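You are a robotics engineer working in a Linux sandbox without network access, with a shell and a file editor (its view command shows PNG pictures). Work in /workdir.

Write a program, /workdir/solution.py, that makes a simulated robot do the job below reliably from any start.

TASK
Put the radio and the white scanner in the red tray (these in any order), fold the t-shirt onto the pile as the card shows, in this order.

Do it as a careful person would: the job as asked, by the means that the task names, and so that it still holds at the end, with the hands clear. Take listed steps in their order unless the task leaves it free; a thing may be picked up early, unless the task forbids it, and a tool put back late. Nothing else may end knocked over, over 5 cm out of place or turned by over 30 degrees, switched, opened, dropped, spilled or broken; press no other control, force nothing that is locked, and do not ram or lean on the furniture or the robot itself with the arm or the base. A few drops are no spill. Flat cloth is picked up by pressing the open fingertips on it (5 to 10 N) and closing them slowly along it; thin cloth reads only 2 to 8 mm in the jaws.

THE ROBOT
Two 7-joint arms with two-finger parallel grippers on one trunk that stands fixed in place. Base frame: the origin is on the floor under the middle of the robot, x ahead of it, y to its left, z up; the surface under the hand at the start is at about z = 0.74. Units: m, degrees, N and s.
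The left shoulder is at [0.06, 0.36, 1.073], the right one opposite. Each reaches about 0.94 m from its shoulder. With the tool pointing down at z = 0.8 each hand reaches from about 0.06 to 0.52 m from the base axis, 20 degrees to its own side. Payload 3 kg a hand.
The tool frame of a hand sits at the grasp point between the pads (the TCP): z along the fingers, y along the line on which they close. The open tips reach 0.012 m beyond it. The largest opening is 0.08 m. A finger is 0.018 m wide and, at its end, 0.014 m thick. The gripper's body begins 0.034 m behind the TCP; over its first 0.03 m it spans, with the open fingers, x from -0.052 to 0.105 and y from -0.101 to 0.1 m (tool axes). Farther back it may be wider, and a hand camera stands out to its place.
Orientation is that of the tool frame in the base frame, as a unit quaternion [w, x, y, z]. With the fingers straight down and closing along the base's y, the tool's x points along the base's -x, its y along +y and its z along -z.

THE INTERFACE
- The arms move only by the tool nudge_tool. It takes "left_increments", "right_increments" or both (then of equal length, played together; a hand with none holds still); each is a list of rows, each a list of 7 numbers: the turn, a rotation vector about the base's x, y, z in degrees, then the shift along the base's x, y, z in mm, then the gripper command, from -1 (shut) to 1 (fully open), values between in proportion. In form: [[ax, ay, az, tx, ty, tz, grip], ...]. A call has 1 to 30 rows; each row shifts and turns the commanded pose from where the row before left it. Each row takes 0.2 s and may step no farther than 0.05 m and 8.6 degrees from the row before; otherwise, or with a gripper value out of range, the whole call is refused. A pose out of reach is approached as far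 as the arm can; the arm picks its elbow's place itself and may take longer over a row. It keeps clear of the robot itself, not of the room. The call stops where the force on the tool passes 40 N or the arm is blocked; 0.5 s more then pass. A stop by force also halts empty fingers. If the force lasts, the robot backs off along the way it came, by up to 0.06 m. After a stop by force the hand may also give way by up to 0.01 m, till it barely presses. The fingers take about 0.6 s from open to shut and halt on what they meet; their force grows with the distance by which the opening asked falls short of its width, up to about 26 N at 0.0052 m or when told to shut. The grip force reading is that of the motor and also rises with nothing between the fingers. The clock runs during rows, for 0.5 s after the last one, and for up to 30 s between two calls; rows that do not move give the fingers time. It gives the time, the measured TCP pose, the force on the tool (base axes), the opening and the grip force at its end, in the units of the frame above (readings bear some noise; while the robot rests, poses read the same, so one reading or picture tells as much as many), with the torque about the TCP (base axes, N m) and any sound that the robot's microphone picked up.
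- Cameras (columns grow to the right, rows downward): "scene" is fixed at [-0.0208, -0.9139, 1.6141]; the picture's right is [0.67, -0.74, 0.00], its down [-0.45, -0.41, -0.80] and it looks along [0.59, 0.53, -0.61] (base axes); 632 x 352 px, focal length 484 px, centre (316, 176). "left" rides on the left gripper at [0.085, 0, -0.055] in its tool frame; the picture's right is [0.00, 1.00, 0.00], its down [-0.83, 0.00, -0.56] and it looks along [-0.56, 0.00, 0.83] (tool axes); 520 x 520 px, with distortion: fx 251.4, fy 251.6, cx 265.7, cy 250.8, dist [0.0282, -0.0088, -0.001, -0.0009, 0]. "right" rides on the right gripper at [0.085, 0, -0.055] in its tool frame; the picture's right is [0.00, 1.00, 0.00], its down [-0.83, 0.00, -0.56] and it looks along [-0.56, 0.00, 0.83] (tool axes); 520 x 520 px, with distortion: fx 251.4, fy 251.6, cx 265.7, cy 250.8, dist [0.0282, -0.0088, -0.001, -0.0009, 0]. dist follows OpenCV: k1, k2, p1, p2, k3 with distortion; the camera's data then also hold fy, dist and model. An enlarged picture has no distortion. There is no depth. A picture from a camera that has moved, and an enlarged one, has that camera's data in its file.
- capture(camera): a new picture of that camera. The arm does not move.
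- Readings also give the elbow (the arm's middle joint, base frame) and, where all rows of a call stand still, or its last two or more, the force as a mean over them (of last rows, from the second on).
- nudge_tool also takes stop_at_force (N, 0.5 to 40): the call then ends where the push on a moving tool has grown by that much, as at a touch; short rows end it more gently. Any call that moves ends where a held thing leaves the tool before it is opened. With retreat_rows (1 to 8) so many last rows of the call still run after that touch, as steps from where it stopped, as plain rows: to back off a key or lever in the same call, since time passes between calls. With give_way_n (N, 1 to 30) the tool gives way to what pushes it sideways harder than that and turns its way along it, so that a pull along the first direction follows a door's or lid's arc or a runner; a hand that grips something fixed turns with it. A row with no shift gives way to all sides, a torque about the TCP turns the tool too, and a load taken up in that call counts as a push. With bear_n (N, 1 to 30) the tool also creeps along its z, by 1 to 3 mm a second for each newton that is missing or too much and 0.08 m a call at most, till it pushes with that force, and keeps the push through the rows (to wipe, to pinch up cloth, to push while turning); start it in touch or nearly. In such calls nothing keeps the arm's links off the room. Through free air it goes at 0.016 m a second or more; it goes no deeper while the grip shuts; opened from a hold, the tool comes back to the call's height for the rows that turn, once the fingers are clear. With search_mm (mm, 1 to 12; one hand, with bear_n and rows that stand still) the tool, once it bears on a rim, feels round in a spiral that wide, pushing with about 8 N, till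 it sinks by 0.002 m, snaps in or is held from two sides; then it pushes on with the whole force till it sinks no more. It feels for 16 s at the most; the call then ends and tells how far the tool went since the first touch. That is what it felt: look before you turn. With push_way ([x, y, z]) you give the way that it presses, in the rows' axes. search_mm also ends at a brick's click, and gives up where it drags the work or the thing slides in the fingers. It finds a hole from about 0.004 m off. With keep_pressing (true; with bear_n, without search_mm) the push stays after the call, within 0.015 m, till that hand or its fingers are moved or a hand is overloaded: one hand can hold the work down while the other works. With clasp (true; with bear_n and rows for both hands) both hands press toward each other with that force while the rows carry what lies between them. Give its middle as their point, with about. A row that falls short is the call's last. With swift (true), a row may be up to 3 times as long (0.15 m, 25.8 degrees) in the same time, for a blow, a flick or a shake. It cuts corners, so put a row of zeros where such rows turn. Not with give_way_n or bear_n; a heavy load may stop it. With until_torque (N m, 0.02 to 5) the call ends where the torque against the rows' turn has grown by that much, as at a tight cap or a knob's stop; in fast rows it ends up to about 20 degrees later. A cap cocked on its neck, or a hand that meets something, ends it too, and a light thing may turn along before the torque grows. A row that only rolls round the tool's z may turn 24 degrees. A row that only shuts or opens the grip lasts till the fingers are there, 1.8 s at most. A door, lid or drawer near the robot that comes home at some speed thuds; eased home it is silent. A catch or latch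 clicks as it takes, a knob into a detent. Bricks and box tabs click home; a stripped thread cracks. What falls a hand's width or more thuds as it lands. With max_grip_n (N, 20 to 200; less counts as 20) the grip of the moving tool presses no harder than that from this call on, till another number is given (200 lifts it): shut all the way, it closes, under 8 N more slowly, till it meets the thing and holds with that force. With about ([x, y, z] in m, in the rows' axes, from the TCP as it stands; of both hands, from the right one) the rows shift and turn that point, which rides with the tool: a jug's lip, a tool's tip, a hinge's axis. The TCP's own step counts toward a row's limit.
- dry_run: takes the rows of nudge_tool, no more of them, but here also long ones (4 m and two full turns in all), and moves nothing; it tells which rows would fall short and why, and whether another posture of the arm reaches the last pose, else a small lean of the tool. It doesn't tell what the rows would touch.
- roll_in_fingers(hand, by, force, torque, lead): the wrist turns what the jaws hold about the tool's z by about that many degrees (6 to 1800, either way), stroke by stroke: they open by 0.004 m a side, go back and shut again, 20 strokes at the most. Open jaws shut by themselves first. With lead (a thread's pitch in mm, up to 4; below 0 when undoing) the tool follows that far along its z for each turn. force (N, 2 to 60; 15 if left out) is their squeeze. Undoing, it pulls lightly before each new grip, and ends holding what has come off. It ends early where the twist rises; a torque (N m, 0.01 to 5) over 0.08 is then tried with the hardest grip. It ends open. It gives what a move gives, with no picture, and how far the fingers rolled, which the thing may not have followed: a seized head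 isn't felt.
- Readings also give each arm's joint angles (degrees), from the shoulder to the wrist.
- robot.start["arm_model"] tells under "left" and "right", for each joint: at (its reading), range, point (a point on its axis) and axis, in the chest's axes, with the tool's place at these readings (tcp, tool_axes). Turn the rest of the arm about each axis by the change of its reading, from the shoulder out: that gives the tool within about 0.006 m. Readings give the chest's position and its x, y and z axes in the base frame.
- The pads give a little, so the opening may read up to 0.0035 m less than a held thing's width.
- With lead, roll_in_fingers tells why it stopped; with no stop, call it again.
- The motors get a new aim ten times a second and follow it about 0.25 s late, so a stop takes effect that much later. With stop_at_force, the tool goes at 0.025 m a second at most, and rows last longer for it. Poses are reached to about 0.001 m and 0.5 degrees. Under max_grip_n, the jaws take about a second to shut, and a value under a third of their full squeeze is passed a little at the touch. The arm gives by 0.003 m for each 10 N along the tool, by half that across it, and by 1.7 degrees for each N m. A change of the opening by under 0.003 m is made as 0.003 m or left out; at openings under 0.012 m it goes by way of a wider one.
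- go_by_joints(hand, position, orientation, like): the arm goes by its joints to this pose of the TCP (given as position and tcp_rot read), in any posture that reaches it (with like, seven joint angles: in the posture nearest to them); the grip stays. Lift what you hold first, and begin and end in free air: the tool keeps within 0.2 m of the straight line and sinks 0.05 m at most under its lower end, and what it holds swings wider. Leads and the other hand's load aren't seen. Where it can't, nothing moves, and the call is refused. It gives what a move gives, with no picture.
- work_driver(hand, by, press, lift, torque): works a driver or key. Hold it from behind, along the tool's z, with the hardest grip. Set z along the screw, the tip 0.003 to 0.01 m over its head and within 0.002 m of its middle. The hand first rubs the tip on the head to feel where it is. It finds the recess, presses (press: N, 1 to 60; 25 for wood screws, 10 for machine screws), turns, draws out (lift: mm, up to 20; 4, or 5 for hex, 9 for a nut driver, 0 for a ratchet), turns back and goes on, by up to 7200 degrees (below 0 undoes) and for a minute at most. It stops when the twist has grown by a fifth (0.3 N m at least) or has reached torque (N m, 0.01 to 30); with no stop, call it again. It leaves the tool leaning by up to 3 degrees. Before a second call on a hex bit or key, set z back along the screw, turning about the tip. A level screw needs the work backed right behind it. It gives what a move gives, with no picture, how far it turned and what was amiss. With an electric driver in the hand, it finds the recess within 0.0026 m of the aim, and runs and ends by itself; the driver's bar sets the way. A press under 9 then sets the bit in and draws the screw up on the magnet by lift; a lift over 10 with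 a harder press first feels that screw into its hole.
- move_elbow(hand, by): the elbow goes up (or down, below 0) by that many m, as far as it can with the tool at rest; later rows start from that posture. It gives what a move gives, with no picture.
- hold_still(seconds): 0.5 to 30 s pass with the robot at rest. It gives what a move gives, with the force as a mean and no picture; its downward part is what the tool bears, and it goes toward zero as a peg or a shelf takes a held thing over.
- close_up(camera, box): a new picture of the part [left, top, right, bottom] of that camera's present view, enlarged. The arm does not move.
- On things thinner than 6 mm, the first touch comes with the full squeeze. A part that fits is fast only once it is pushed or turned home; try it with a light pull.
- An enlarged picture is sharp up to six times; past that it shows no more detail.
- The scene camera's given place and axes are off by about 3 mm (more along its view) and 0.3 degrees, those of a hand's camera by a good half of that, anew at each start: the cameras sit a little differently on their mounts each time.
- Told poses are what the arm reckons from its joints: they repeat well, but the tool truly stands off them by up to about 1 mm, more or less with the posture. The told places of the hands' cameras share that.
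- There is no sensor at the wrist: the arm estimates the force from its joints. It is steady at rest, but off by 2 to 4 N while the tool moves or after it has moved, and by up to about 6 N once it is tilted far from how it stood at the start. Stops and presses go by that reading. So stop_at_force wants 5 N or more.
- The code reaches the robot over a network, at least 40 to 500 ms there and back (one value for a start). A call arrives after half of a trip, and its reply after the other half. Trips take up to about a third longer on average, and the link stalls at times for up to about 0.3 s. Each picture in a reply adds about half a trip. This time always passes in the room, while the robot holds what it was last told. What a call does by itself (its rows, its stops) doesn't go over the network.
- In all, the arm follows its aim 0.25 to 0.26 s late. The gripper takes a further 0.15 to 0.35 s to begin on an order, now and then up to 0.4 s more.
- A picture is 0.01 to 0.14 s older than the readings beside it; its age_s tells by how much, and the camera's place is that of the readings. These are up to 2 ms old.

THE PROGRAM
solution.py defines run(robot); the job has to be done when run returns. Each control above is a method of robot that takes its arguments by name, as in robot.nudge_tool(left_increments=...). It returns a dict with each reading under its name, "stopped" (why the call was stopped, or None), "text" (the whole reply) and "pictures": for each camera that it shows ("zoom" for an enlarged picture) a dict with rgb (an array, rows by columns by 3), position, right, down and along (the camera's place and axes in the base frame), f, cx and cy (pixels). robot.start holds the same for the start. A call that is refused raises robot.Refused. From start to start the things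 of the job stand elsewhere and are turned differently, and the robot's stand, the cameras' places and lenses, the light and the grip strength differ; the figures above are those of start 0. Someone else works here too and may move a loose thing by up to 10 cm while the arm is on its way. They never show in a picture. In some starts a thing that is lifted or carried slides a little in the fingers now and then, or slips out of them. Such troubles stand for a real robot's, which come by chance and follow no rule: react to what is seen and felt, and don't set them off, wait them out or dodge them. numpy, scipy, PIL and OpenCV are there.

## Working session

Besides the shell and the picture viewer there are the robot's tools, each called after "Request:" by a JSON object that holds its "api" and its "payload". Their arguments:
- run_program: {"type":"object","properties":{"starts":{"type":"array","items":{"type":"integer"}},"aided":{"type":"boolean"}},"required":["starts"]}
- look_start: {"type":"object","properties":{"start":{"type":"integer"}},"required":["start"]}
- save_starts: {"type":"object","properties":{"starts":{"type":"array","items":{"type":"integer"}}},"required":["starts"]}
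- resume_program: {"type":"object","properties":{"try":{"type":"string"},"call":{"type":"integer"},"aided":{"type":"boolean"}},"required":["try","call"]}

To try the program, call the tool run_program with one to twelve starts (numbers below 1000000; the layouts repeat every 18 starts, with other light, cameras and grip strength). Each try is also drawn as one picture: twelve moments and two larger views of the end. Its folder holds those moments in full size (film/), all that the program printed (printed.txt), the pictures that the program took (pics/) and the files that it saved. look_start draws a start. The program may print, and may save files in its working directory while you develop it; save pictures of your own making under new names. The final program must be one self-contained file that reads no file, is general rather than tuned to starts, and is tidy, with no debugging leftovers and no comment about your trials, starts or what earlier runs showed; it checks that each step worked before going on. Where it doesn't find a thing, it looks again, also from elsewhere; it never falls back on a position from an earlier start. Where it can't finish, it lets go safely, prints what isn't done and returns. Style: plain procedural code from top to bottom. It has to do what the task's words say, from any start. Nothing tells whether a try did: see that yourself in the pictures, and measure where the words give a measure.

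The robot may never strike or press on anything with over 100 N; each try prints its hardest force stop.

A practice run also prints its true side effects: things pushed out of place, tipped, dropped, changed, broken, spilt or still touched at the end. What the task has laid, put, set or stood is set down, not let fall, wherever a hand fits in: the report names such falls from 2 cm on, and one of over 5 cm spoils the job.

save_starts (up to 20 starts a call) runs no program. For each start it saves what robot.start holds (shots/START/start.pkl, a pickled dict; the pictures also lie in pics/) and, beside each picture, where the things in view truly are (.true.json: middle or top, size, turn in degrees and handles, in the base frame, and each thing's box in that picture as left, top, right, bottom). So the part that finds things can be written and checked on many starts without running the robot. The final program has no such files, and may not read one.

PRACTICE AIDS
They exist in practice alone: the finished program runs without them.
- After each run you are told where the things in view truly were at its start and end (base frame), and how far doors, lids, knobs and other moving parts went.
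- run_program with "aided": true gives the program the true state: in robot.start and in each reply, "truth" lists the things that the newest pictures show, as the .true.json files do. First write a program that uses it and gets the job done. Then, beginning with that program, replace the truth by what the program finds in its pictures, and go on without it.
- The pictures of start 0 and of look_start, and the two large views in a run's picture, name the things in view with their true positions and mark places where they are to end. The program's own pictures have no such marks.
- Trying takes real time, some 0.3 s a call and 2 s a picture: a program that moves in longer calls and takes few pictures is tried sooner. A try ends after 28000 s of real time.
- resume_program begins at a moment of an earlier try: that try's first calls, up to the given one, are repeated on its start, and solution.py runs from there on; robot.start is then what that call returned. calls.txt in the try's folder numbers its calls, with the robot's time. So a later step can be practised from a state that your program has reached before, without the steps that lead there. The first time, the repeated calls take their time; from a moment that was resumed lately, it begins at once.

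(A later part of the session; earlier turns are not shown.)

```bash
cd /workdir; cat src/c_move.py; cat src/z_dev.py; cat tmp/x_push.py
```

```text
# ---------------------------------------------------------------- moving

def position(hand):
    return np.array(now["readings"][hand + "_position"])


def rotation(hand):
    return Rotation.from_quat(np.roll(now["readings"][hand + "_tcp_rot"], -1))


def holds_cloth(hand):
    return 0.0008 < now["readings"][hand + "_opening"] < 0.025


def facing(yaw=0, lean=0, toward=0):
    """Fingers down and turned by yaw, with their tips leaning toward a direction."""
    tilt = Rotation.from_rotvec(np.append(heading(toward - 90), 0) * np.radians(lean))
    return tilt * Rotation.from_euler("z", yaw, degrees=True) * Rotation.from_quat([0, 1, 0, 0])


def to(xy, z, turn=None, opening=None):
    return Pose(np.array([xy[0], xy[1], z]), turn, opening)


def by(hand, xy, z, turn=None, opening=None):
    return Pose(position(hand) + [xy[0], xy[1], z], turn, opening)


def blend(first, second, share):
    return Rotation.from_rotvec((second * first.inv()).as_rotvec() * share) * first


def present_pose(hand):
    return Pose(position(hand), rotation(hand), now["opening"][hand])


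def poses_between(start, goal, stride):
    """The rows of a straight move; each is a dict with a pose for every hand."""
    count = max(max(length(goal[h].at - start[h].at) / stride,
                    np.degrees((goal[h].turn * start[h].turn.inv()).magnitude()) / 8) for h in goal)
    return [{h: Pose(start[h].at + (goal[h].at - start[h].at) * share,
                     blend(start[h].turn, goal[h].turn, share),
                     start[h].opening + (goal[h].opening - start[h].opening) * share) for h in goal}
            for share in np.linspace(0, 1, max(int(np.ceil(count)), 1) + 1)[1:]]


def play(rows, **options):
    for hand in rows[0]:
        poses = [present_pose(hand)] + [row[hand] for row in rows]
        options[hand + "_increments"] = [
            [*(b.turn * a.turn.inv()).as_rotvec(degrees=True).tolist(),
             *(1000 * (b.at - a.at)).tolist(), float(np.clip(2 * b.opening / OPEN - 1, -1, 1))]
            for a, b in zip(poses, poses[1:])]
        now["opening"][hand] = poses[-1].opening
    now["readings"] = now["robot"].nudge_tool(**options)


def move(left=None, right=None, stride=0.045, **options):
    """Take the hands through their waypoints together, passing over any that is out of reach.

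    Tells whether they got to the last one without being stopped."""
    paths = {hand: path for hand, path in (("left", left), ("right", right)) if path}
    goals = [{hand: present_pose(hand) for hand in paths}]
    for waypoints in zip(*paths.values()):
        goals.append({hand: Pose(*(old if new is None else new
                                   for old, new in zip(goals[-1][hand], waypoint)))
                      for hand, waypoint in zip(paths, waypoints)})
    goals, arrived = goals[1:], False
    while goals:
        rows, goal_of_row = [{hand: present_pose(hand) for hand in paths}], []
        for number, goal in enumerate(goals):
            leg = poses_between(rows[-1], goal, stride)
            if number and len(goal_of_row) + len(leg) > 30:
                break
            rows += leg
            goal_of_row += [number] * len(leg)
        play(rows[1:], **options)
        if now["readings"]["stopped"]:
            return False
        misses = [max(length(position(hand) - row[hand].at) for hand in row) for row in rows[1:]]
        arrived = misses[-1] < 0.009
        goals = goals[goal_of_row[-1 if arrived else np.argmin(misses)] + 1:]
    return arrived


def go(hand, pose):
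    """Through free air to a pose, ending in a posture that leaves all joints room."""
    try:
        now["readings"] = now["robot"].go_by_joints(
            hand=hand, position=pose.at.tolist(), like=EASY_POSTURE,
            orientation=np.roll(pose.turn.as_quat(), 1).tolist())
    except now["robot"].Refused:
        move(**{hand: [pose]})


def capture(hand):
    return now["robot"].capture(camera=hand)["pictures"][hand]


def look(hand, target):
    """A picture from high above with the target near its middle, the other hand out of view."""
    other = "left" if hand == "right" else "right"
    if length(position(other)[:2] - ASIDE[other]) > 0.02:
        go(other, to(ASIDE[other], 1.15, facing()))
    wanted = np.add(target, [0.04, 0])
    out = wanted - SHOULDER[hand]
    at = SHOULDER[hand] + out * min(1, 0.58 / length(out))
    go(hand, to(at, 1.28, facing(0, 15 - bearing([0.6, wanted[0] - at[0]]), 180)))
    return capture(hand)


def search(hand, target, find, what):
    """Look at the target, and then from other places, till find has a result."""
    for shift in ([0, 0], [0.07, -0.07], [-0.07, 0.07], [0.12, 0.12], [-0.05, -0.15]):
        found = find(look(hand, np.add(target, shift)))
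        if found is not None:
            return found
    raise Failed(f"I cannot find {what}")


def pinch(z, opening, **holds):
    """Press the open fingertips on the cloth and close them along it, each hand at its hold.

    A hand that catches nothing tries again, pressing a little harder."""
    for deeper in (0, 0.0015, 0.003):
        if not move(**{hand: [to(xy, z + 0.05, turn, opening), to(xy, z + 0.007)]
                       for hand, (xy, turn) in holds.items()}):
            return False
        move(stride=0.004, **{hand: [to(xy, z - deeper)] for hand, (xy, _) in holds.items()})
        for _ in range(3):
            if move(**{hand: [Pose(opening=0)] for hand in holds}):
                break
        holds = {hand: hold for hand, hold in holds.items() if not holds_cloth(hand)}
        if not holds:
            return True
    return False


def release(away, opening=0.03, hands=("left", "right")):
    """Open the fingers, draw them off the cloth's edge and lift them clear."""
    for _ in range(3):
        if move(**{hand: [Pose(opening=opening)] for hand in hands}):
            break
    move(stride=0.03, **{hand: [by(hand, away, 0.005), by(hand, away, 0.07),
                                by(hand, away, 0.13, opening=OPEN)] for hand in hands})


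def let_go():
    """Lower whatever the hands hold onto what is under it, open them and lift them."""
    for hand in SHOULDER:
        if now["opening"][hand] == 0:
            move(stop_at_force=8, **{hand: [to(position(hand), TABLE + 0.02)]})
    for hand in SHOULDER:
        move(**{hand: [Pose(opening=OPEN)]})
        move(**{hand: [to(position(hand), max(position(hand)[2], 0.95))]})


def require(worked, problem):
    if not worked:
        raise Failed(problem)



# ======== development tail (not part of the final program)
import os as _os, sys as _sys, time as _time, json as _json
K = int(_os.getcwd().split('start')[-1].split('_')[0])
_t0 = _time.time()
def note(*a): print(*a, file=open('log.txt', 'a'))
def _fmt(v):
    if isinstance(v, np.ndarray): return str(np.round(v, 4).tolist()) if v.size < 8 else 'arr%s' % (v.shape,)
    if isinstance(v, (tuple, list)): return '(' + ' '.join(_fmt(x) for x in v) + ')'
    if isinstance(v, (float, np.floating)): return '%.4f' % v
    return 'pic' if isinstance(v, dict) else type(v).__name__ if isinstance(v, Rotation) else str(v)
def _where():
    f = _sys._getframe(2); names = []
    while f:
        n = f.f_code.co_name
        if n not in ('play', 'move', 'call', 'w', 'run', '_run', 'fold_shirt') and not n.startswith('<') and f.f_globals is globals(): names.append('%s:%d' % (n[:12], f.f_lineno))
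        f = f.f_back
    return '/'.join(names[::-1][:1] + names[:1][:len(names) - 1])
class _Spy:
    def __init__(s, robot): s.robot = robot; s.start = robot.start; s.Refused = robot.Refused; s.n = 0
    def __getattr__(s, name):
        def call(**kw):
            try: r = getattr(s.robot, name)(**kw)
            except s.Refused as e:
                note('   REFUSED', _where(), name, str(e)[:200]); raise
            s.n += 1
            if name == 'capture':
                note('%3d %-28s PIC %s' % (s.n, _where(), kw['camera']))
                for t in r.get('truth', []): open('truth.txt', 'a').write(_json.dumps([s.n, t]) + '\n')
            elif name != 'dry_run':
                note('%3d %-28s t=%.0f/%.0f' % (s.n, _where(), r['clock'], _time.time() - _t0), *['%s %s F%s o%.4f' % (h[0], np.round(r[h + '_position'], 3), r[h + '_wrist_force'], r[h + '_opening']) for h in SHOULDER if h + '_increments' in kw or kw.get('hand') == h], 'STOP ' + r['stopped'][:160] if r['stopped'] else '')
                if 'out of reach' in r['text']: note('   SHORT', ' | '.join(l.replace('hand out of reach, approached as far as the arm can', '') for l in r['text'].split('\n') if 'out of reach' in l)[:300], r['left_joint angles'], r['right_joint angles'])
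            return r
        return call
def _watch(name):
    f = globals()[name]
    def w(*a, **k):
        v = f(*a, **k); note('      %s%s -> %s' % (name, _fmt([x for x in a if isinstance(x, (str, int, float, Box))]), _fmt(v))); return v
    globals()[name] = w
for _n in 'find_table_edge find_tray find_thing find_pile corner unmoved sides_of take_sleeve_and_hem spread_and_fold_far_side fold_near_side fold_hem_up slide_pile'.split(): _watch(_n)
_run = run
def run(robot):
    spy = _Spy(robot)
    _json.dump(robot.start.get('truth'), open('truth0.json', 'w'))
    if 'vary' in globals(): vary(K)
    globals().get('main', _run)(spy)
    spy.capture(camera='scene')
def main(robot):
    now.update(robot=robot, readings=robot.start, opening={"left": OPEN, "right": OPEN})
    lean, z = [(36,0.759),(30,0.7575),(30,0.7555),(20,0.7555),(15,0.7545),(36,0.7565)][(K//18)%6]
    note('VAR', lean, z)
    def push(pile, goal, lean, z):
        shift = goal.middle - pile.middle
        way = np.sign(shift[1])
        def beside(box, gap, z):
            xy = (box.middle - way * heading(box.yaw + 90) * (pile.width / 2 + 0.014 + gap))
            return to(xy, z, facing(box.yaw + 90, lean, box.yaw + 90 * way), OPEN)
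        move(right=[beside(pile, 0.025, 0.95), beside(pile, 0.025, 0.8)])
        move(right=[beside(pile, 0.025, z)], stop_at_force=12)
        arrived = any(move(right=[beside(goal, 0, z)], stop_at_force=20) for _ in range(6))
        move(right=[by("right", [0, -0.025 * way], 0.002), by("right", [0, -0.05 * way], 0.18)])
    for i in range(2):
        home = search("right", [0.5, -0.63], find_pile, "the pile")
        push(home, home._replace(middle=home.middle + [0, -0.13]), lean, z)
        pile = search("right", home.middle + [0, -0.13], find_pile, "the pile")
        push(pile, home, 0, 0.759)
    home = search("right", [0.5, -0.63], find_pile, "the pile")
```

```bash
cd /workdir; cat src/d_job.py
```

```text
# ---------------------------------------------------------------- the radio and the scanner

def look_at_tray(name):
    """The tray, the named thing, and the other one if it is in view."""
    def find(picture):
        things = {each: find_thing(picture, each) for each in SIZE}
        tray, thing = find_tray(picture), things.pop(name)
        return (tray, thing, *things.values()) if tray and thing else None

    return search("left", [now["table_edge"] + 0.26, 0.2], find, f"the {name} and the tray")


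def lies_in(tray, thing, name, margin):
    """Whether all four corners of the thing are so far inside the tray's outline."""
    along, across = heading(thing.yaw) * SIZE[name][0], heading(thing.yaw + 90) * SIZE[name][1]
    corners = [thing.middle + a * along + b * across for a in (-0.5, 0.5) for b in (-0.5, 0.5)]
    return contains(tray, np.array(corners), -margin).all()


def holds_thing():
    return now["opening"]["left"] == 0 and now["readings"]["left_opening"] > 0.015


def pick_up(name, thing):
    """Grip the thing, unless a last look from just above shows that it has been moved."""
    yaw = nearest_turn(thing.yaw, -60)
    go("left", to(thing.middle, 0.9, facing(yaw)))
    thing = find_thing(capture("left"), name)
    if thing is None:
        return False
    move(left=[to(thing.middle, TABLE + 0.075, facing(nearest_turn(thing.yaw, yaw)))])
    seen = find_thing(capture("left"), name)
    if seen is None or not contains(thing._replace(length=0.05, width=0.016), seen.middle):
        return False
    if move(left=[Pose(opening=SIZE[name][1] + 0.024), to(thing.middle, TABLE + 0.017)],
            stop_at_force=10):
        move(left=[Pose(opening=0)])
    return holds_thing()


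def stow(name):
    """Set one thing down in a free half of the tray, carrying it low in case it slips."""
    for tries_left in range(8, -1, -1):
        tray, thing, other = look_at_tray(name)
        if lies_in(tray, thing, name, 0.009 if tries_left > 3 else 0):
            return tray
        require(tries_left, f"the {name} does not get into the tray")
        if other and contains(tray, other.middle):
            side = (tray.middle - other.middle) @ heading(tray.yaw)
        else:
            side = (thing.middle - tray.middle) @ heading(tray.yaw)
        place = tray.middle + heading(tray.yaw) * np.copysign(0.057, side)
        across = facing(nearest_turn(tray.yaw + 90, -90))
        if pick_up(name, thing):
            move(left=[to(position("left"), TABLE + 0.06), to(place, TABLE + 0.06, across)])
            move(left=[Pose()])
        if holds_thing():
            move(left=[to(position("left"), TABLE + 0.021)], stop_at_force=8)
        move(left=[Pose(opening=max(now["readings"]["left_opening"], SIZE[name][1] + 0.014))])
        move(left=[to(position("left"), 0.83), to(position("left"), 0.92, opening=OPEN)])


# ---------------------------------------------------------------- the t-shirt

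def look_at_shirt(target, pile, z=TABLE + 0.003):
    return search("right", target, lambda picture: find_shirt(picture, pile, z), "the t-shirt")


def lean_to_reach(hand, xy):
    return np.interp(length(xy - SHOULDER[hand]), [0.77, 0.84, 0.87], [0, 20, 35])


def unmoved(hand, patch, spot):
    """Whether the cloth around a spot, as the hand sees it now, still lies as in the patch."""
    view, shown = top_view(capture(hand), TABLE + 0.003)
    near = shown & (np.linalg.norm(GRID - spot, axis=-1) < 0.06)
    return not near.any() or np.mean(is_blue(view)[near] != patch[near]) < 0.15


def fold_over(start, goal, turn, last_turn, last_z=TABLE + 0.028, angles=(45, 80, 110, 140, 165)):
    """Waypoints that carry an edge of the cloth over in a flattened half circle."""
    middle, radius = (start + goal) / 2, length(goal - start) / 2
    return [to(middle + (start - middle) * heading(angle)[0],
               TABLE + 0.017 + 0.85 * radius * heading(angle)[1] + 0.008 * angle / 180,
               blend(turn, last_turn, angle / 180)) for angle in angles] + [to(goal, last_z, last_turn)]


def take_sleeve_and_hem(pile):
    """The right hand takes the leftmost sleeve, the left hand the nearest corner of the hem.

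    Returns how much lower than usual the sleeve had to be taken to be within reach."""
    def find(picture):
        patch = find_shirt(picture, pile)
        corners = [None] if patch is None else [corner(patch, 90), corner(patch, 180)]
        return (patch, *corners) if all(corners) else None

    for _ in range(4):
        patch, sleeve, hem = search("right", [now["table_edge"] + 0.3, -0.2], find,
                                    "the t-shirt's sleeve and hem")
        hold = sleeve.tip + 0.015 * sleeve.ahead + 0.104 * sleeve.behind
        lower = max(0, length(hold - SHOULDER["right"]) - 0.868)
        hold += lower * sleeve.ahead
        yaw = bearing(sleeve.behind) + 58
        turn = facing(yaw, lean_to_reach("right", hold), yaw)
        move(right=[to(hold - 0.06 * heading(yaw), 0.92, turn)])
        if not unmoved("right", patch, hold):
            continue
        if pinch(TABLE + 0.0135, 0.05, right=(hold, turn)):
            break
        let_go()
    require(holds_cloth("right"), "the sleeve cannot be pinched")

    hold = hem.tip + 0.016 * hem.ahead + 0.03 * hem.behind
    turn = facing(min(bearing(hem.behind), bearing(hold - SHOULDER["left"]) + 100))
    move(right=[by("right", [0, 0], 0.08), to(sleeve.tip - [0.05, 0.44], 1.04, facing(-60))],
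         left=[to([0.45, 0.35], 1.05), to(hold + [0, 0.26], 0.92, turn, 0.05)])
    require(pinch(TABLE + 0.0135, 0.05, left=(hold, turn)), "the hem cannot be pinched")
    return lower


def spread_and_fold_far_side(hem_y, width, lower):
    """Let the shirt hang out, draw it flat across the table and fold the held side back."""
    hang_x = max(0.255, now["table_edge"] - 0.02)
    middle_x = max(0.345, now["table_edge"] + 0.06) + BODY_WIDTH / 2
    hem = np.array([middle_x + HEM_HOLD_OUT, hem_y - 0.03])
    sleeve = np.array([middle_x + SLEEVE_HOLD_OUT - 0.5 * lower, hem[1] - HOLDS_APART + 0.85 * lower])
    higher = sleeve[0] - hem[0]
    move(left=[by("left", [0, 0.02], 0.1), to([hang_x + 0.14, hem[1] - 0.12], 1.1, facing(-45)),
               to([hang_x, hem[1]], 1.4, facing(-90)), to([hang_x, hem[1]], 1.28)],
         right=[by("right", [0, 0], 0.03), to([hang_x + 0.27, sleeve[1] - 0.05], 1.25),
                to([hang_x + 0.03, sleeve[1]], 1.4 + higher, facing(-90)),
                to([hang_x + 0.03, sleeve[1]], 1.28 + higher)])
    require(holds_cloth("left") and holds_cloth("right"), "the t-shirt slipped out")

    paths = {}
    for hand, hold, short in (("left", hem, 0.01), ("right", sleeve, 0.005)):
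        turn = facing(-90, np.interp(length(hold - SHOULDER[hand]), [0.85, 0.93], [30, 58]), 0)
        goal = np.array([2 * middle_x + width - hold[0] + short, hold[1]])
        paths[hand] = [to(hold - [0.24, 0], 1.0), to(hold - [0.025, 0], 0.85, turn),
                       *fold_over(hold, goal, turn, facing(-90, 20, 0), angles=(80, 110, 140, 165))]
    require(move(stride=0.035, **paths), "the t-shirt cannot be laid out")
    release([-0.02, 0])
    return np.array([middle_x, hem_y - SHIRT_LENGTH / 2])


def fold_near_side(middle, width, pile):
    """Fold the near side and its sleeve in, first drawing the shirt nearer if it lies far."""
    points = GRID[look_at_shirt(middle - [0.03, 0], pile)]
    far = edge(points, 0, 0.1)
    yaw = far.outward
    ahead, up = heading(yaw), heading(yaw - 90)
    lower_part = end_part(end_part(points, yaw + 90, 0.25), yaw + 180, 0.2)
    side, hem = edge(lower_part, yaw + 180), edge(lower_part, yaw + 90)
    hem_hold = meet(side, hem, 0.017, 0.03)
    require(abs(far.offset - hem_hold @ ahead - (BODY_WIDTH + width) / 2) < 0.07,
            "the t-shirt does not lie flat")
    sleeve_x = far.offset - width - 0.135
    sleeve_hold = sleeve_x * ahead + (np.interp(sleeve_x, *outline_side(points, yaw - 90)) - 0.022) * up

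    turn = facing(yaw - 90)
    move(left=[to(hem_hold + [0.05, 0], 0.9, turn, 0.05)],
         right=[to(sleeve_hold + [0.05, 0], 0.9, turn, 0.05)])
    require(pinch(TABLE + 0.0135, 0.05, left=(hem_hold, turn), right=(sleeve_hold, turn)),
            "the near side cannot be pinched")

    nearer = max(0, (far.offset - middle[1] * ahead[1]) / ahead[0] - FOLD_MAX_X)
    nearer = nearer if nearer > 0.015 else 0
    paths = {}
    for hand, hold, short, z in (("left", hem_hold, 0, 0.028), ("right", sleeve_hold, 0.018, 0.032)):
        goal = hold + (2 * (far.offset - width - hold @ ahead) - short - nearer) * ahead
        start = hold - nearer * ahead
        paths[hand] = [to(hold, TABLE + 0.022), to(start, TABLE + 0.022)] if nearer else []
        paths[hand] += fold_over(start, goal, turn, facing(yaw - 90, 20, 180), TABLE + z)
    require(move(stride=0.03, **paths), "the near side cannot be folded over")
    release([0.02, 0])
    return np.array([(far.offset - middle[1] * ahead[1]) / ahead[0] - nearer - width / 2, middle[1]])


def sides_of(points):
    """The near and far edges of the folded shirt and the direction across it."""
    near, far = edge(points, 180), edge(points, 0)
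    return near, far, (near.outward - 180 + far.outward) / 2


def fold_hem_up(middle, fold_y, pile):
    """Draw the shirt along by its hem till the fold will come at fold_y, then lay the hem back."""
    points = GRID[look_at_shirt(middle, pile, TABLE + 0.005)]
    near, far, yaw = sides_of(points)
    require(abs(near.offset + far.offset - pile.width) < 0.04, "the sides are not folded in well")
    lower_part = end_part(points, yaw + 90, 0.15)
    hem = edge(lower_part, yaw + 90)
    far_hold, near_hold = (meet(edge(lower_part, yaw + side), hem, 0.03, 0.015) for side in (0, 180))
    down = heading(yaw + 90)

    move(left=[to(far_hold + [-0.13, 0.11], 1.0, facing(-90), 0.045),
               to(far_hold, 0.88, facing(yaw - 180))],
         right=[to(near_hold - [0, 0.34], 1.0, facing(yaw), 0.045), to(near_hold - [0, 0.25], 0.92)])
    require(pinch(TABLE + 0.015, 0.045, left=(far_hold, facing(yaw - 180))), "the hem cannot be pinched")
    move(left=[to(far_hold, 0.775), to(far_hold, 0.785, facing(yaw - 180, 30, -90))],
         right=[Pose(), to(near_hold - [0, 0.02], 0.83, facing(yaw, 10, 90))])
    require(pinch(TABLE + 0.018, 0.045, right=(near_hold, facing(yaw, 10, 90))),
            "the hem cannot be pinched")

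    flap = pile.length - 0.035
    to_fold = fold_y - (far_hold + near_hold)[1] / 2
    draw, land = to_fold + flap - 0.102, to_fold - flap + 0.023
    paths = {}
    for hand, hold, turn, last_turn in (
            ("left", far_hold, None, facing(yaw - 180, 25, -80)),
            ("right", near_hold, facing(yaw, 30, 90), facing(yaw, 35, 60))):
        paths[hand] = [to(hold, 0.84, turn), to(hold + down * draw / 2, 0.98),
                       to(hold + down * draw, 1.03), to(hold + down * (draw - 0.2), 1.04),
                       to(hold + down * (land + 0.2), 0.97),
                       to(hold + down * (land + 0.06), 0.86, last_turn), to(hold + down * land, 0.785)]
    require(move(stride=0.033, **paths), "the hem cannot be folded up")
    move(left=[Pose(opening=0.03)], right=[Pose(opening=0.03)])
    move(stride=0.03, right=[by("right", -0.025 * down, 0.005), by("right", -0.05 * down, 0.05),
                             by("right", [-0.03, -0.15], 0.15, opening=OPEN)])
    release(-0.025 * down, hands=["left"])
    return np.array([middle[0], fold_y - pile.length / 2])


def slide_pile(pile, goal, lean):
    """Push the pile sideways with both fingertips, in line with its middle."""
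    shift = goal.middle - pile.middle
    way = np.sign(shift[1])
    off_middle = -pile.width / 2 * shift[0] / abs(shift[1])

    def beside(box, gap, z):
        xy = (box.middle + heading(box.yaw) * off_middle
              - way * heading(box.yaw + 90) * (pile.width / 2 + 0.014 + gap))
        return to(xy, z, facing(box.yaw + 90, lean, box.yaw + 90 * way), OPEN)

    z = TABLE + 0.019
    move(right=[beside(pile, 0.025, 0.95), beside(pile, 0.025, 0.8)])
    require(move(right=[beside(pile, 0.025, z)], stop_at_force=12), "there is no room beside the pile")
    arrived = any(move(right=[beside(goal, 0, z)], stop_at_force=20) for _ in range(6))
    move(right=[by("right", [0, -0.025 * way], 0.002), by("right", [0, -0.05 * way], 0.18)])
    require(arrived, "the pile does not slide")


def turn_over_onto(pile, points):
    """Lift the folded shirt by its fold and lay it on the pile face up, collar end first."""
    near, far, yaw = sides_of(points)
    fold = edge(points, yaw + 90)
    near_hold, far_hold = (meet(side, fold, 0.02, 0.013) for side in (near, far))
    far_turn = facing(yaw, lean_to_reach("right", far_hold) + 3, yaw)
    move(left=[to(near_hold, 0.9, facing(yaw), 0.042)],
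         right=[to(far_hold - [0.02, 0.28], 1.0, far_turn, 0.042)])
    require(pinch(TABLE + 0.018, 0.042, left=(near_hold, facing(yaw))), "the fold cannot be pinched")
    move(left=[to(near_hold, 0.77), to(near_hold, 0.775, facing(yaw, 28, yaw - 60))],
         right=[Pose(), to(far_hold, 0.84)])
    require(pinch(TABLE + 0.018, 0.042, right=(far_hold, far_turn)), "the fold cannot be pinched")

    start, half = (near_hold + far_hold) / 2, length(far_hold - near_hold) / 2 + 0.003
    up, ahead = heading(yaw - 90), heading(pile.yaw)
    front = pile.middle - ahead * pile.length / 2
    lifted, hanging = start + 0.26 * up, front + (pile.length + 0.02) * ahead
    paths = {"left": [], "right": []}
    for xy, z, share, left_lean, right_lean in (
            (start + 0.02 * up, 0.85, 0, (30, -75), (20, 60)),
            (start + 0.12 * up, 1.02, 0, (30, -75), (20, 60)),
            (lifted, 1.17, 0, (30, -75), (20, 60)),
            ((lifted + hanging) / 2, 1.17, 0.5, (42, -60), (18, 60)),
            (hanging, 1.15, 1, (55, -45), (15, 60)),
            (front + 0.27 * ahead, 1.05, 1, (45, -50), (15, 60)),
            (front + 0.13 * ahead, 0.94, 1, (30, -65), (15, 75)),
            (front + 0.04 * ahead, 0.85, 1, (20, -90), (15, 90)),
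            (front + 0.017 * ahead, 0.805, 1, (20, -90), (15, 90))):
        across = yaw + share * (pile.yaw - 90 - yaw)
        paths["left"].append(to(xy - half * heading(across), z, facing(across, *left_lean)))
        paths["right"].append(to(xy + half * heading(across), z, facing(across, *right_lean)))
    require(move(stride=0.035, **{hand: path[:5] for hand, path in paths.items()}) or True, "")
    require(holds_cloth("left") and holds_cloth("right"), "the t-shirt slipped out")
    require(move(stride=0.025, **{hand: path[5:] for hand, path in paths.items()}),
            "the t-shirt cannot be laid on the pile")
    release(-0.025 * ahead, 0.04)


def fold_shirt(tray):
    home = search("right", [now["table_edge"] + 0.24, -0.63], find_pile, "the pile")
    tray_y = tray.middle[1] - tray.width / 2
    room = tray_y - (home.middle[1] + home.width / 2)
    width = home.width - 0.002

    lower = take_sleeve_and_hem(home)
    middle = spread_and_fold_far_side(tray_y - np.clip(room - 0.66, 0.03, 0.045), width, lower)
    middle = fold_near_side(middle, width, home)
    middle = fold_hem_up(middle, min(FOLD_MAX_Y, tray_y - 0.035), home)
    points = GRID[look_at_shirt(middle, home, TABLE + 0.01)]

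    y = points[:, 1].min() - 0.025 - home.width / 2
    reach_x = np.sqrt(0.9 ** 2 - (y + 0.12 - SHOULDER["left"][1]) ** 2) + SHOULDER["left"][0]
    goal = home._replace(middle=np.array([min(home.middle[0], reach_x - home.length / 2 - 0.02), y]), yaw=0)
    slide_pile(home, goal, 0)
    pile = search("right", goal.middle, find_pile, "the pile")
    turn_over_onto(pile, points)
    search("right", pile.middle, find_pile, "the pile")
    slide_pile(pile, home, 36)
    search("right", home.middle, find_pile, "the pile")


def run(robot):
    now.update(robot=robot, readings=robot.start, opening={"left": OPEN, "right": OPEN})
    to_do = ["the radio in the tray", "the scanner in the tray", "the t-shirt folded on its pile"]
    try:
        now["table_edge"] = search("left", [0.5, 0.2], find_table_edge, "the table's edge")
        for name in SIZE:
            tray = stow(name)
            to_do.pop(0)
        fold_shirt(tray)
    except (Failed, robot.Refused) as problem:
        let_go()
        print(f"Not done: {', '.join(to_do)} ({problem}).")
```

```bash
cd /workdir; cat st.py fin.py; ls runs | tail -30; ls runs/018_start252; ls runs/018_start252/pics | head -50; cat runs/018_start252/printed.txt | tail -20
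```

```text
import sys,glob,subprocess,re
# st.py run tag nth out cols res x0 x1 y0 y1 z [starts...]: nth picture whose log line contains tag
from vis import *
run,tag,nth,out=sys.argv[1:5]; cols=int(sys.argv[5]); res,x0,x1,y0,y1,z=map(float,sys.argv[6:12]); starts=sys.argv[12:]
ds=[f'runs/{run}_start{k}' for k in starts] or sorted(glob.glob(f'runs/{run}_start*'),key=lambda s:int(s.split('start')[-1]))
ims=[]
for d in ds:
    L=[l for l in open(d+'/log.txt') if ' PIC ' in l]
    F=sorted(f for f in glob.glob(d+'/pics/*.png') if not f.split('/')[-1].startswith('000'))[-len(L):]
    F=[f for f,l in zip(F,L) if re.search(tag,l)]
    if not len(F)>int(nth)>=-len(F): continue
    f=F[int(nth)]
    im=ortho(load(f),z=z,x0=x0,x1=x1,y0=y0,y1=y1,res=res) if res>0 else cv2.imread(f)
    k=int(d.split('start')[-1])
    cv2.putText(im,'%d (L%d) %s'%(k,k%18,f.split('/')[-1][:-4]),(30,im.shape[0]-6),0,0.5,(0,120,0),2); ims.append(im)
rows=[np.hstack(ims[i:i+cols]) for i in range(0,len(ims),cols)]
W=max(r.shape[1] for r in rows)
cv2.imwrite(out,np.vstack([np.pad(r,((0,0),(0,W-r.shape[1]),(0,0))) for r in rows]))
import sys,glob,re
from vis import *
# fin.py run out : picture after the turn-over, centred on the pile
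run,out=sys.argv[1:3]; ims=[]
for d in sorted(glob.glob(f'runs/{run}_start*'),key=lambda s:int(s.split('start')[-1])):
    lines=open(d+'/log.txt').read().split('\n')
    L=[i for i,l in enumerate(lines) if ' PIC ' in l]
    F=sorted(f for f in glob.glob(d+'/pics/*.png') if not f.split('/')[-1].startswith('000'))[-len(L):]
    last=[i for i,l in enumerate(lines) if 'turn_over' in l]
    if not last: continue
    P=[(f,i) for f,i in zip(F,L) if i>last[-1] and 'right' in f]
    if not P: continue
    f,i=P[int(sys.argv[3]) if len(sys.argv)>3 else 0]; pic=load(f); c=pic['position'][:2]+[0.03,0]
    im=ortho(pic,z=0.79,x0=c[0]-0.25,x1=c[0]+0.25,y0=c[1]-0.22,y1=c[1]+0.22,res=0.0011)[:454,:400]
    k=int(d.split('start')[-1]); cv2.putText(im,'%d (L%d)'%(k,k%18),(30,im.shape[0]-6),0,0.5,(0,120,0),2); ims.append(im)
rows=[np.hstack(ims[i:i+4]) for i in range(0,len(ims),4)]
W=max(r.shape[1] for r in rows)
cv2.imwrite(out,np.vstack([np.pad(r,((0,0),(0,W-r.shape[1]),(0,0))) for r in rows]))
017_start234
017_start235
017_start236
017_start237
017_start238
017_start240
017_start243
017_start244
017_start245
017_start247
017_start248
017_start250
018_start252
018_start253
018_start254
018_start255
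018_start256
018_start258
018_start261
018_start262
018_start263
018_start265
018_start266
018_start268
019_start324
019_start342
019_start360
019_start378
019_start396
019_start414
calls.txt
film
film.png
log.txt
pics
printed.txt
solution.py
truth.txt
truth0.json
000_left.json
000_left.png
000_right.json
000_right.png
000_scene.json
000_scene.png
003_left.json
003_left.png
006_left.json
006_left.png
008_left.json
008_left.png
011_left.json
011_left.png
023_left.json
023_left.png
025_left.json
025_left.png
027_left.json
027_left.png
030_left.json
030_left.png
042_left.json
042_left.png
046_right.json
046_right.png
048_right.json
048_right.png
051_right.json
051_right.png
072_right.json
072_right.png
085_right.json
085_right.png
108_right.json
108_right.png
115_right.json
115_right.png
133_right.json
133_right.png
148_scene.json
148_scene.png
Not done: the t-shirt folded on its pile (the pile does not slide).
```

View /workdir/start0/pics/000_scene.png

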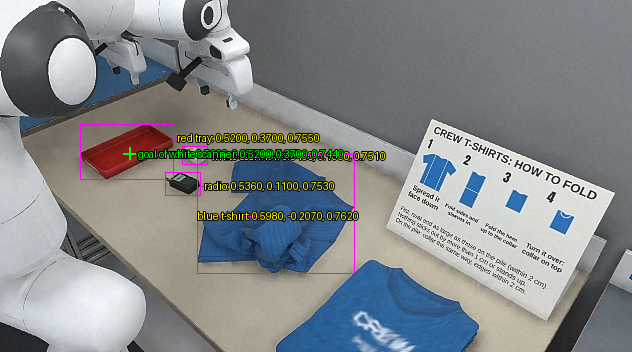

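```bash
cd /workdir; python3 fin.py 018 tmp/fin.png; python3 st.py 018 look_at_shir -1 tmp/pk.png 4 0.0014 0.35 0.85 -0.35 0.25 0.75; cat runs/018_start252/log.txt | cut -c1-200 | sed -n 60,200p
```

```text
 40 take_sleeve_:527/capture:359 PIC right
      unmoved(right) -> True
 41 take_sleeve_:529/pinch:388   t=73/70 r [0.784 0.011 0.761] F[-0.9, 1.2, 0.9] o0.0504 
 42 take_sleeve_:529/pinch:391   t=74/81 r [0.785 0.011 0.756] F[-3.0, 0.6, 4.8] o0.0504 
 43 take_sleeve_:529/pinch:393   t=80/129 r [0.785 0.011 0.756] F[-1.4, 0.9, 5.9] o0.0036 
 44 take_sleeve_:536             t=84/169 l [0.418 0.101 0.92 ] F[1.0, 1.5, 1.3] o0.0496 r [ 0.657 -0.363  1.036] F[-0.1, 2.5, -0.7] o0.0022 
 45 take_sleeve_:538/pinch:388   t=87/194 l [ 0.417 -0.158  0.761] F[0.8, 0.6, 1.8] o0.0496 
 46 take_sleeve_:538/pinch:391   t=88/205 l [ 0.416 -0.158  0.755] F[1.6, 1.3, 5.8] o0.0496 
 47 take_sleeve_:538/pinch:393   t=94/252 l [ 0.417 -0.159  0.755] F[2.0, -1.5, 4.9] o0.0028 
      take_sleeve_and_hem(([0.4948, -0.6239] -0.5414 0.3497 0.2721)) -> 0
 48 spread_and_f:549             t=101/310 l [0.255 0.22  1.278] F[0.2, 0.9, 0.9] o0.0028 r [ 0.285 -0.331  1.332] F[-0.8, 1.3, -0.4] o0.0022 
 49 spread_and_f:562             t=108/363 l [0.662 0.217 0.808] F[2.7, 1.1, 1.8] o0.0028 r [ 0.618 -0.331  0.839] F[0.2, 1.7, 0.8] o0.0022 
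 50 spread_and_f:562             t=109/376 l [0.642 0.219 0.768] F[0.4, -1.2, 0.8] o0.0028 r [ 0.586 -0.332  0.768] F[-0.9, 2.5, 1.6] o0.0022 
 51 spread_and_f:563/release:404 t=110/387 l [0.642 0.219 0.768] F[0.2, -0.4, 0.3] o0.0297 r [ 0.585 -0.332  0.767] F[0.1, 1.6, 0.3] o0.0302 
 52 spread_and_f:563/release:406 t=113/397 l [0.621 0.219 0.898] F[-0.4, 0.4, 0.0] o0.0798 r [ 0.564 -0.332  0.897] F[-0.5, -0.4, -0.2] o0.0801 
      spread_and_fold_far_side(0.2485 0.2701 0) -> [0.585, -0.089]
 53 fold_near_si:569/go:351      t=116/398 l [0.45 0.45 1.15] F[2.6, 0.4, 0.0] o0.0798 
 54 fold_near_si:569/go:351      t=119/401 r [ 0.577 -0.097  1.28 ] F[0.0, 0.9, -0.5] o0.0801 
 55 fold_near_si:569/capture:359 PIC right
 56 fold_near_si:582             t=123/404 l [0.41  0.209 0.9  ] F[1.4, 0.7, 1.4] o0.0498 r [ 0.355 -0.3    0.899] F[0.0, 0.8, -0.2] o0.0501 
 57 fold_near_si:584/pinch:388   t=126/407 l [0.361 0.21  0.761] F[1.0, 0.6, 2.0] o0.0498 r [ 0.305 -0.299  0.761] F[0.0, -0.2, 0.1] o0.0501 
 58 fold_near_si:584/pinch:391   t=127/413 l [0.361 0.211 0.755] F[-0.5, -0.3, 4.6] o0.0498 r [ 0.305 -0.298  0.755] F[-0.2, 0.5, 3.4] o0.0501 
 59 fold_near_si:584/pinch:393   t=133/454 l [0.362 0.21  0.754] F[3.1, 0.5, 5.9] o0.0031 r [ 0.305 -0.299  0.755] F[-0.1, 1.7, 3.9] o0.0028 
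 60 fold_near_si:595             t=137/503 l [0.529 0.209 0.766] F[1.9, 1.8, 2.0] o0.0031 r [ 0.557 -0.301  0.77 ] F[0.6, 0.0, -0.3] o0.0020 
 61 fold_near_si:596/release:404 t=138/527 l [0.528 0.209 0.767] F[1.8, 1.8, 2.2] o0.0302 r [ 0.556 -0.301  0.77 ] F[0.7, -0.1, -0.2] o0.0300 
 62 fold_near_si:596/release:406 t=141/542 l [0.549 0.208 0.897] F[1.3, 0.7, -0.1] o0.0801 r [ 0.576 -0.301  0.9  ] F[0.3, 0.3, 0.4] o0.0798 
      fold_near_side(0.2701 ([0.4948, -0.6239] -0.5414 0.3497 0.2721)) -> [0.5772, -0.089]
 63 fold_hem_up:608/go:351       t=143/544 l [0.45  0.45  1.151] F[0.9, 1.0, 0.4] o0.0801 
 64 fold_hem_up:608/go:351       t=148/548 r [ 0.581 -0.105  1.28 ] F[-0.1, -0.2, 1.6] o0.0798 
 65 fold_hem_up:608/capture:359  PIC right
      sides_of() -> ((180.0426 -0.4335) (-0.4361 0.7111) -0.1968)
 66 fold_hem_up:616              t=154/553 l [0.675 0.234 0.88 ] F[0.9, 0.4, 0.8] o0.0454 r [ 0.48  -0.026  0.92 ] F[0.1, 0.6, 1.7] o0.0448 
 67 fold_hem_up:619/pinch:388    t=156/556 l [0.675 0.234 0.762] F[1.8, -0.2, 1.7] o0.0454 
 68 fold_hem_up:619/pinch:391    t=157/567 l [0.674 0.234 0.756] F[1.6, -0.5, 5.7] o0.0454 
 69 fold_hem_up:619/pinch:393    t=159/583 l [0.674 0.233 0.756] F[0.8, -1.9, 5.8] o0.0031 
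 70 fold_hem_up:620              t=162/612 l [0.674 0.235 0.783] F[1.8, -0.6, -0.2] o0.0031 r [0.482 0.203 0.83 ] F[-0.6, 1.6, -0.2] o0.0448 
 71 fold_hem_up:622/pinch:388    t=163/626 r [0.48  0.223 0.765] F[0.3, 1.3, 0.0] o0.0448 
 72 fold_hem_up:622/pinch:391    t=164/637 r [0.481 0.224 0.762] F[-1.9, -1.7, 7.8] o0.0448 
 73 fold_hem_up:622/pinch:393    t=166/655 r [0.482 0.224 0.759] F[-0.5, -0.5, 3.6] o0.0025 
 74 fold_hem_up:636              t=173/722 l [ 0.674 -0.086  0.86 ] F[1.7, 1.2, -0.2] o0.0031 r [ 0.479 -0.095  0.858] F[-1.0, 0.3, 0.1] o0.0025 
 75 fold_hem_up:636              t=175/740 l [ 0.673 -0.147  0.785] F[2.0, 1.9, 0.7] o0.0031 r [ 0.479 -0.157  0.785] F[0.1, 2.0, -0.4] o0.0025 
 76 fold_hem_up:637              t=181/799 l [ 0.674 -0.146  0.785] F[1.9, 1.1, 1.4] o0.0302 r [ 0.48  -0.158  0.785] F[0.3, 2.1, 0.1] o0.0294 
 77 fold_hem_up:638              t=184/821 r [ 0.45  -0.308  0.934] F[-0.8, 2.4, -0.8] o0.0801 
 78 fold_hem_up:640/release:404  t=185/832 l [ 0.673 -0.147  0.785] F[1.6, 0.5, 1.3] o0.0302 
 79 fold_hem_up:640/release:406  t=187/850 l [ 0.673 -0.172  0.915] F[2.3, 0.5, -0.4] o0.0801 
      fold_hem_up(0.1400 ([0.4948, -0.6239] -0.5414 0.3497 0.2721)) -> [0.5772, -0.0349]
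 80 look_at_shir:487/go:351      t=191/853 l [0.45 0.45 1.15] F[1.7, -1.9, 2.0] o0.0801 
 81 look_at_shir:487/go:351      t=196/857 r [ 0.561 -0.068  1.28 ] F[0.2, 0.2, 0.5] o0.0801 
 82 look_at_shir:487/capture:359 PIC right
 83 slide_pile:656               t=202/864 r [ 0.493 -0.799  0.801] F[-1.2, 1.0, 1.3] o0.0801 
 84 slide_pile:657               t=204/865 r [ 0.493 -0.799  0.759] F[0.3, 1.4, 1.0] o0.0801 
 85 slide_pile:658               t=217/884 r [ 0.495 -0.503  0.759] F[-0.1, -2.8, -0.6] o0.0801 
 86 slide_pile:659               t=219/887 r [ 0.495 -0.553  0.938] F[-0.4, 1.3, 0.1] o0.0801 
      slide_pile(([0.4948, -0.6239] -0.5414 0.3497 0.2721) ([0.4948, -0.3531] 0 0.3497 0.2721) 0) -> None
 87 search:377/go:351            t=223/890 r [ 0.535 -0.353  1.28 ] F[0.9, 0.0, -0.2] o0.0801 
 88 search:377/capture:359       PIC right
      find_pile() -> ([0.4926, -0.3517] 2.1386 0.3482 0.2699)
      sides_of() -> ((181.0513 -0.4307) (-5.1613 0.7027) -2.0550)
 89 turn_over_on:669             t=226/894 l [0.448 0.13  0.9  ] F[1.0, -0.2, 0.1] o0.0420 r [ 0.677 -0.157  0.999] F[0.2, 1.3, -1.1] o0.0420 
 90 turn_over_on:671/pinch:388   t=228/899 l [0.448 0.13  0.765] F[0.6, 0.7, 1.9] o0.0420 
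 91 turn_over_on:671/pinch:391   t=229/910 l [0.449 0.13  0.76 ] F[0.2, 2.2, 8.1] o0.0417 
 92 turn_over_on:671/pinch:393   t=231/933 l [0.45  0.129 0.762] F[1.6, -0.8, 8.3] o0.0062 
 93 turn_over_on:672             t=234/967 l [0.447 0.131 0.772] F[2.1, 0.7, 0.2] o0.0053 r [0.697 0.123 0.84 ] F[0.3, 1.1, 0.4] o0.0420 
 94 turn_over_on:674/pinch:388   t=235/980 r [0.696 0.123 0.765] F[0.3, 0.4, 0.9] o0.0420 
 95 turn_over_on:674/pinch:391   t=236/991 r [0.696 0.123 0.762] F[-2.3, -0.4, 6.9] o0.0420 
 96 turn_over_on:674/pinch:393   t=238/1009 r [0.698 0.123 0.762] F[-1.1, -0.8, 7.4] o0.0048 
 97 turn_over_on:694             t=246/1090 l [ 0.682 -0.218  1.15 ] F[3.2, -0.8, -2.3] o0.0045 r [ 0.69  -0.471  1.145] F[-0.5, 1.7, 0.2] o0.0042 
 98 turn_over_on:696             t=251/1156 l [ 0.332 -0.231  0.808] F[5.1, 0.7, 8.9] o0.0042 r [ 0.34  -0.485  0.806] F[1.2, 1.2, 1.7] o0.0042 
 99 turn_over_on:698/release:404 t=254/1187 l [ 0.333 -0.232  0.81 ] F[1.7, 0.6, 0.6] o0.0400 r [ 0.34  -0.485  0.805] F[1.1, 1.0, 1.0] o0.0403 
100 turn_over_on:698/release:406 t=256/1205 l [ 0.306 -0.232  0.934] F[2.5, 0.1, 0.1] o0.0798 r [ 0.315 -0.486  0.936] F[-0.2, 0.5, -0.9] o0.0795 
101 search:377/go:351            t=259/1207 l [0.45 0.45 1.15] F[1.8, 0.3, 0.6] o0.0798 
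102 search:377/go:351            t=262/1210 r [ 0.533 -0.352  1.28 ] F[1.1, -0.5, -0.2] o0.0795 
103 search:377/capture:359       PIC right
      find_pile() -> ([0.4946, -0.358] -0.6982 0.3765 0.3092)
104 slide_pile:656               t=267/1214 r [ 0.484 -0.178  0.799] F[0.0, -1.0, 2.5] o0.0795 
105 slide_pile:657               t=270/1215 r [ 0.486 -0.178  0.76 ] F[-0.5, 0.5, 1.5] o0.0795 
106 slide_pile:658               t=273/1238 r [ 0.488 -0.222  0.763] F[-0.2, 0.7, -1.3] o0.0795 STOP stopped in row 2 (right hand): the force on the tool changed by as much as was asked; the commanded
107 slide_pile:658               t=275/1256 r [ 0.49  -0.237  0.766] F[0.1, -0.3, 0.8] o0.0795 STOP stopped in row 1 (right hand): the force on the tool changed by as much as was asked; the commanded 
108 slide_pile:658               t=276/1270 r [ 0.49  -0.244  0.767] F[-0.5, 0.8, 0.7] o0.0795 STOP stopped in row 1 (right hand): the force on the tool changed by as much as was asked; the commanded 
109 slide_pile:658               t=278/1280 r [ 0.49  -0.251  0.767] F[0.3, 0.7, 1.9] o0.0795 STOP stopped in row 1 (right hand): the force on the tool changed by as much as was asked; the commanded p
110 slide_pile:658               t=279/1288 r [ 0.489 -0.252  0.766] F[-0.1, 0.5, 1.7] o0.0795 STOP stopped in row 1 (right hand): the force on the tool changed by as much as was asked; the commanded 
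111 slide_pile:658               t=281/1297 r [ 0.49  -0.259  0.768] F[-1.5, 0.8, 3.6] o0.0795 STOP stopped in row 1 (right hand): the force on the tool changed by as much as was asked; the commanded 
112 slide_pile:659               t=283/1299 r [ 0.49  -0.209  0.946] F[0.8, 0.9, -1.0] o0.0795 
113 let_go:416                   t=284/1300 l [0.45 0.45 1.15] F[1.4, -0.6, 1.2] o0.0798 
114 let_go:417                   t=285/1301 l [0.45 0.45 1.15] F[1.4, -0.5, 1.2] o0.0798 
115 let_go:416                   t=286/1302 r [ 0.49  -0.209  0.946] F[0.4, 1.3, -0.2] o0.0795 
116 let_go:417                   t=287/1302 r [ 0.49  -0.209  0.95 ] F[0.2, 0.1, -0.2] o0.0795 
117                              PIC scene
```

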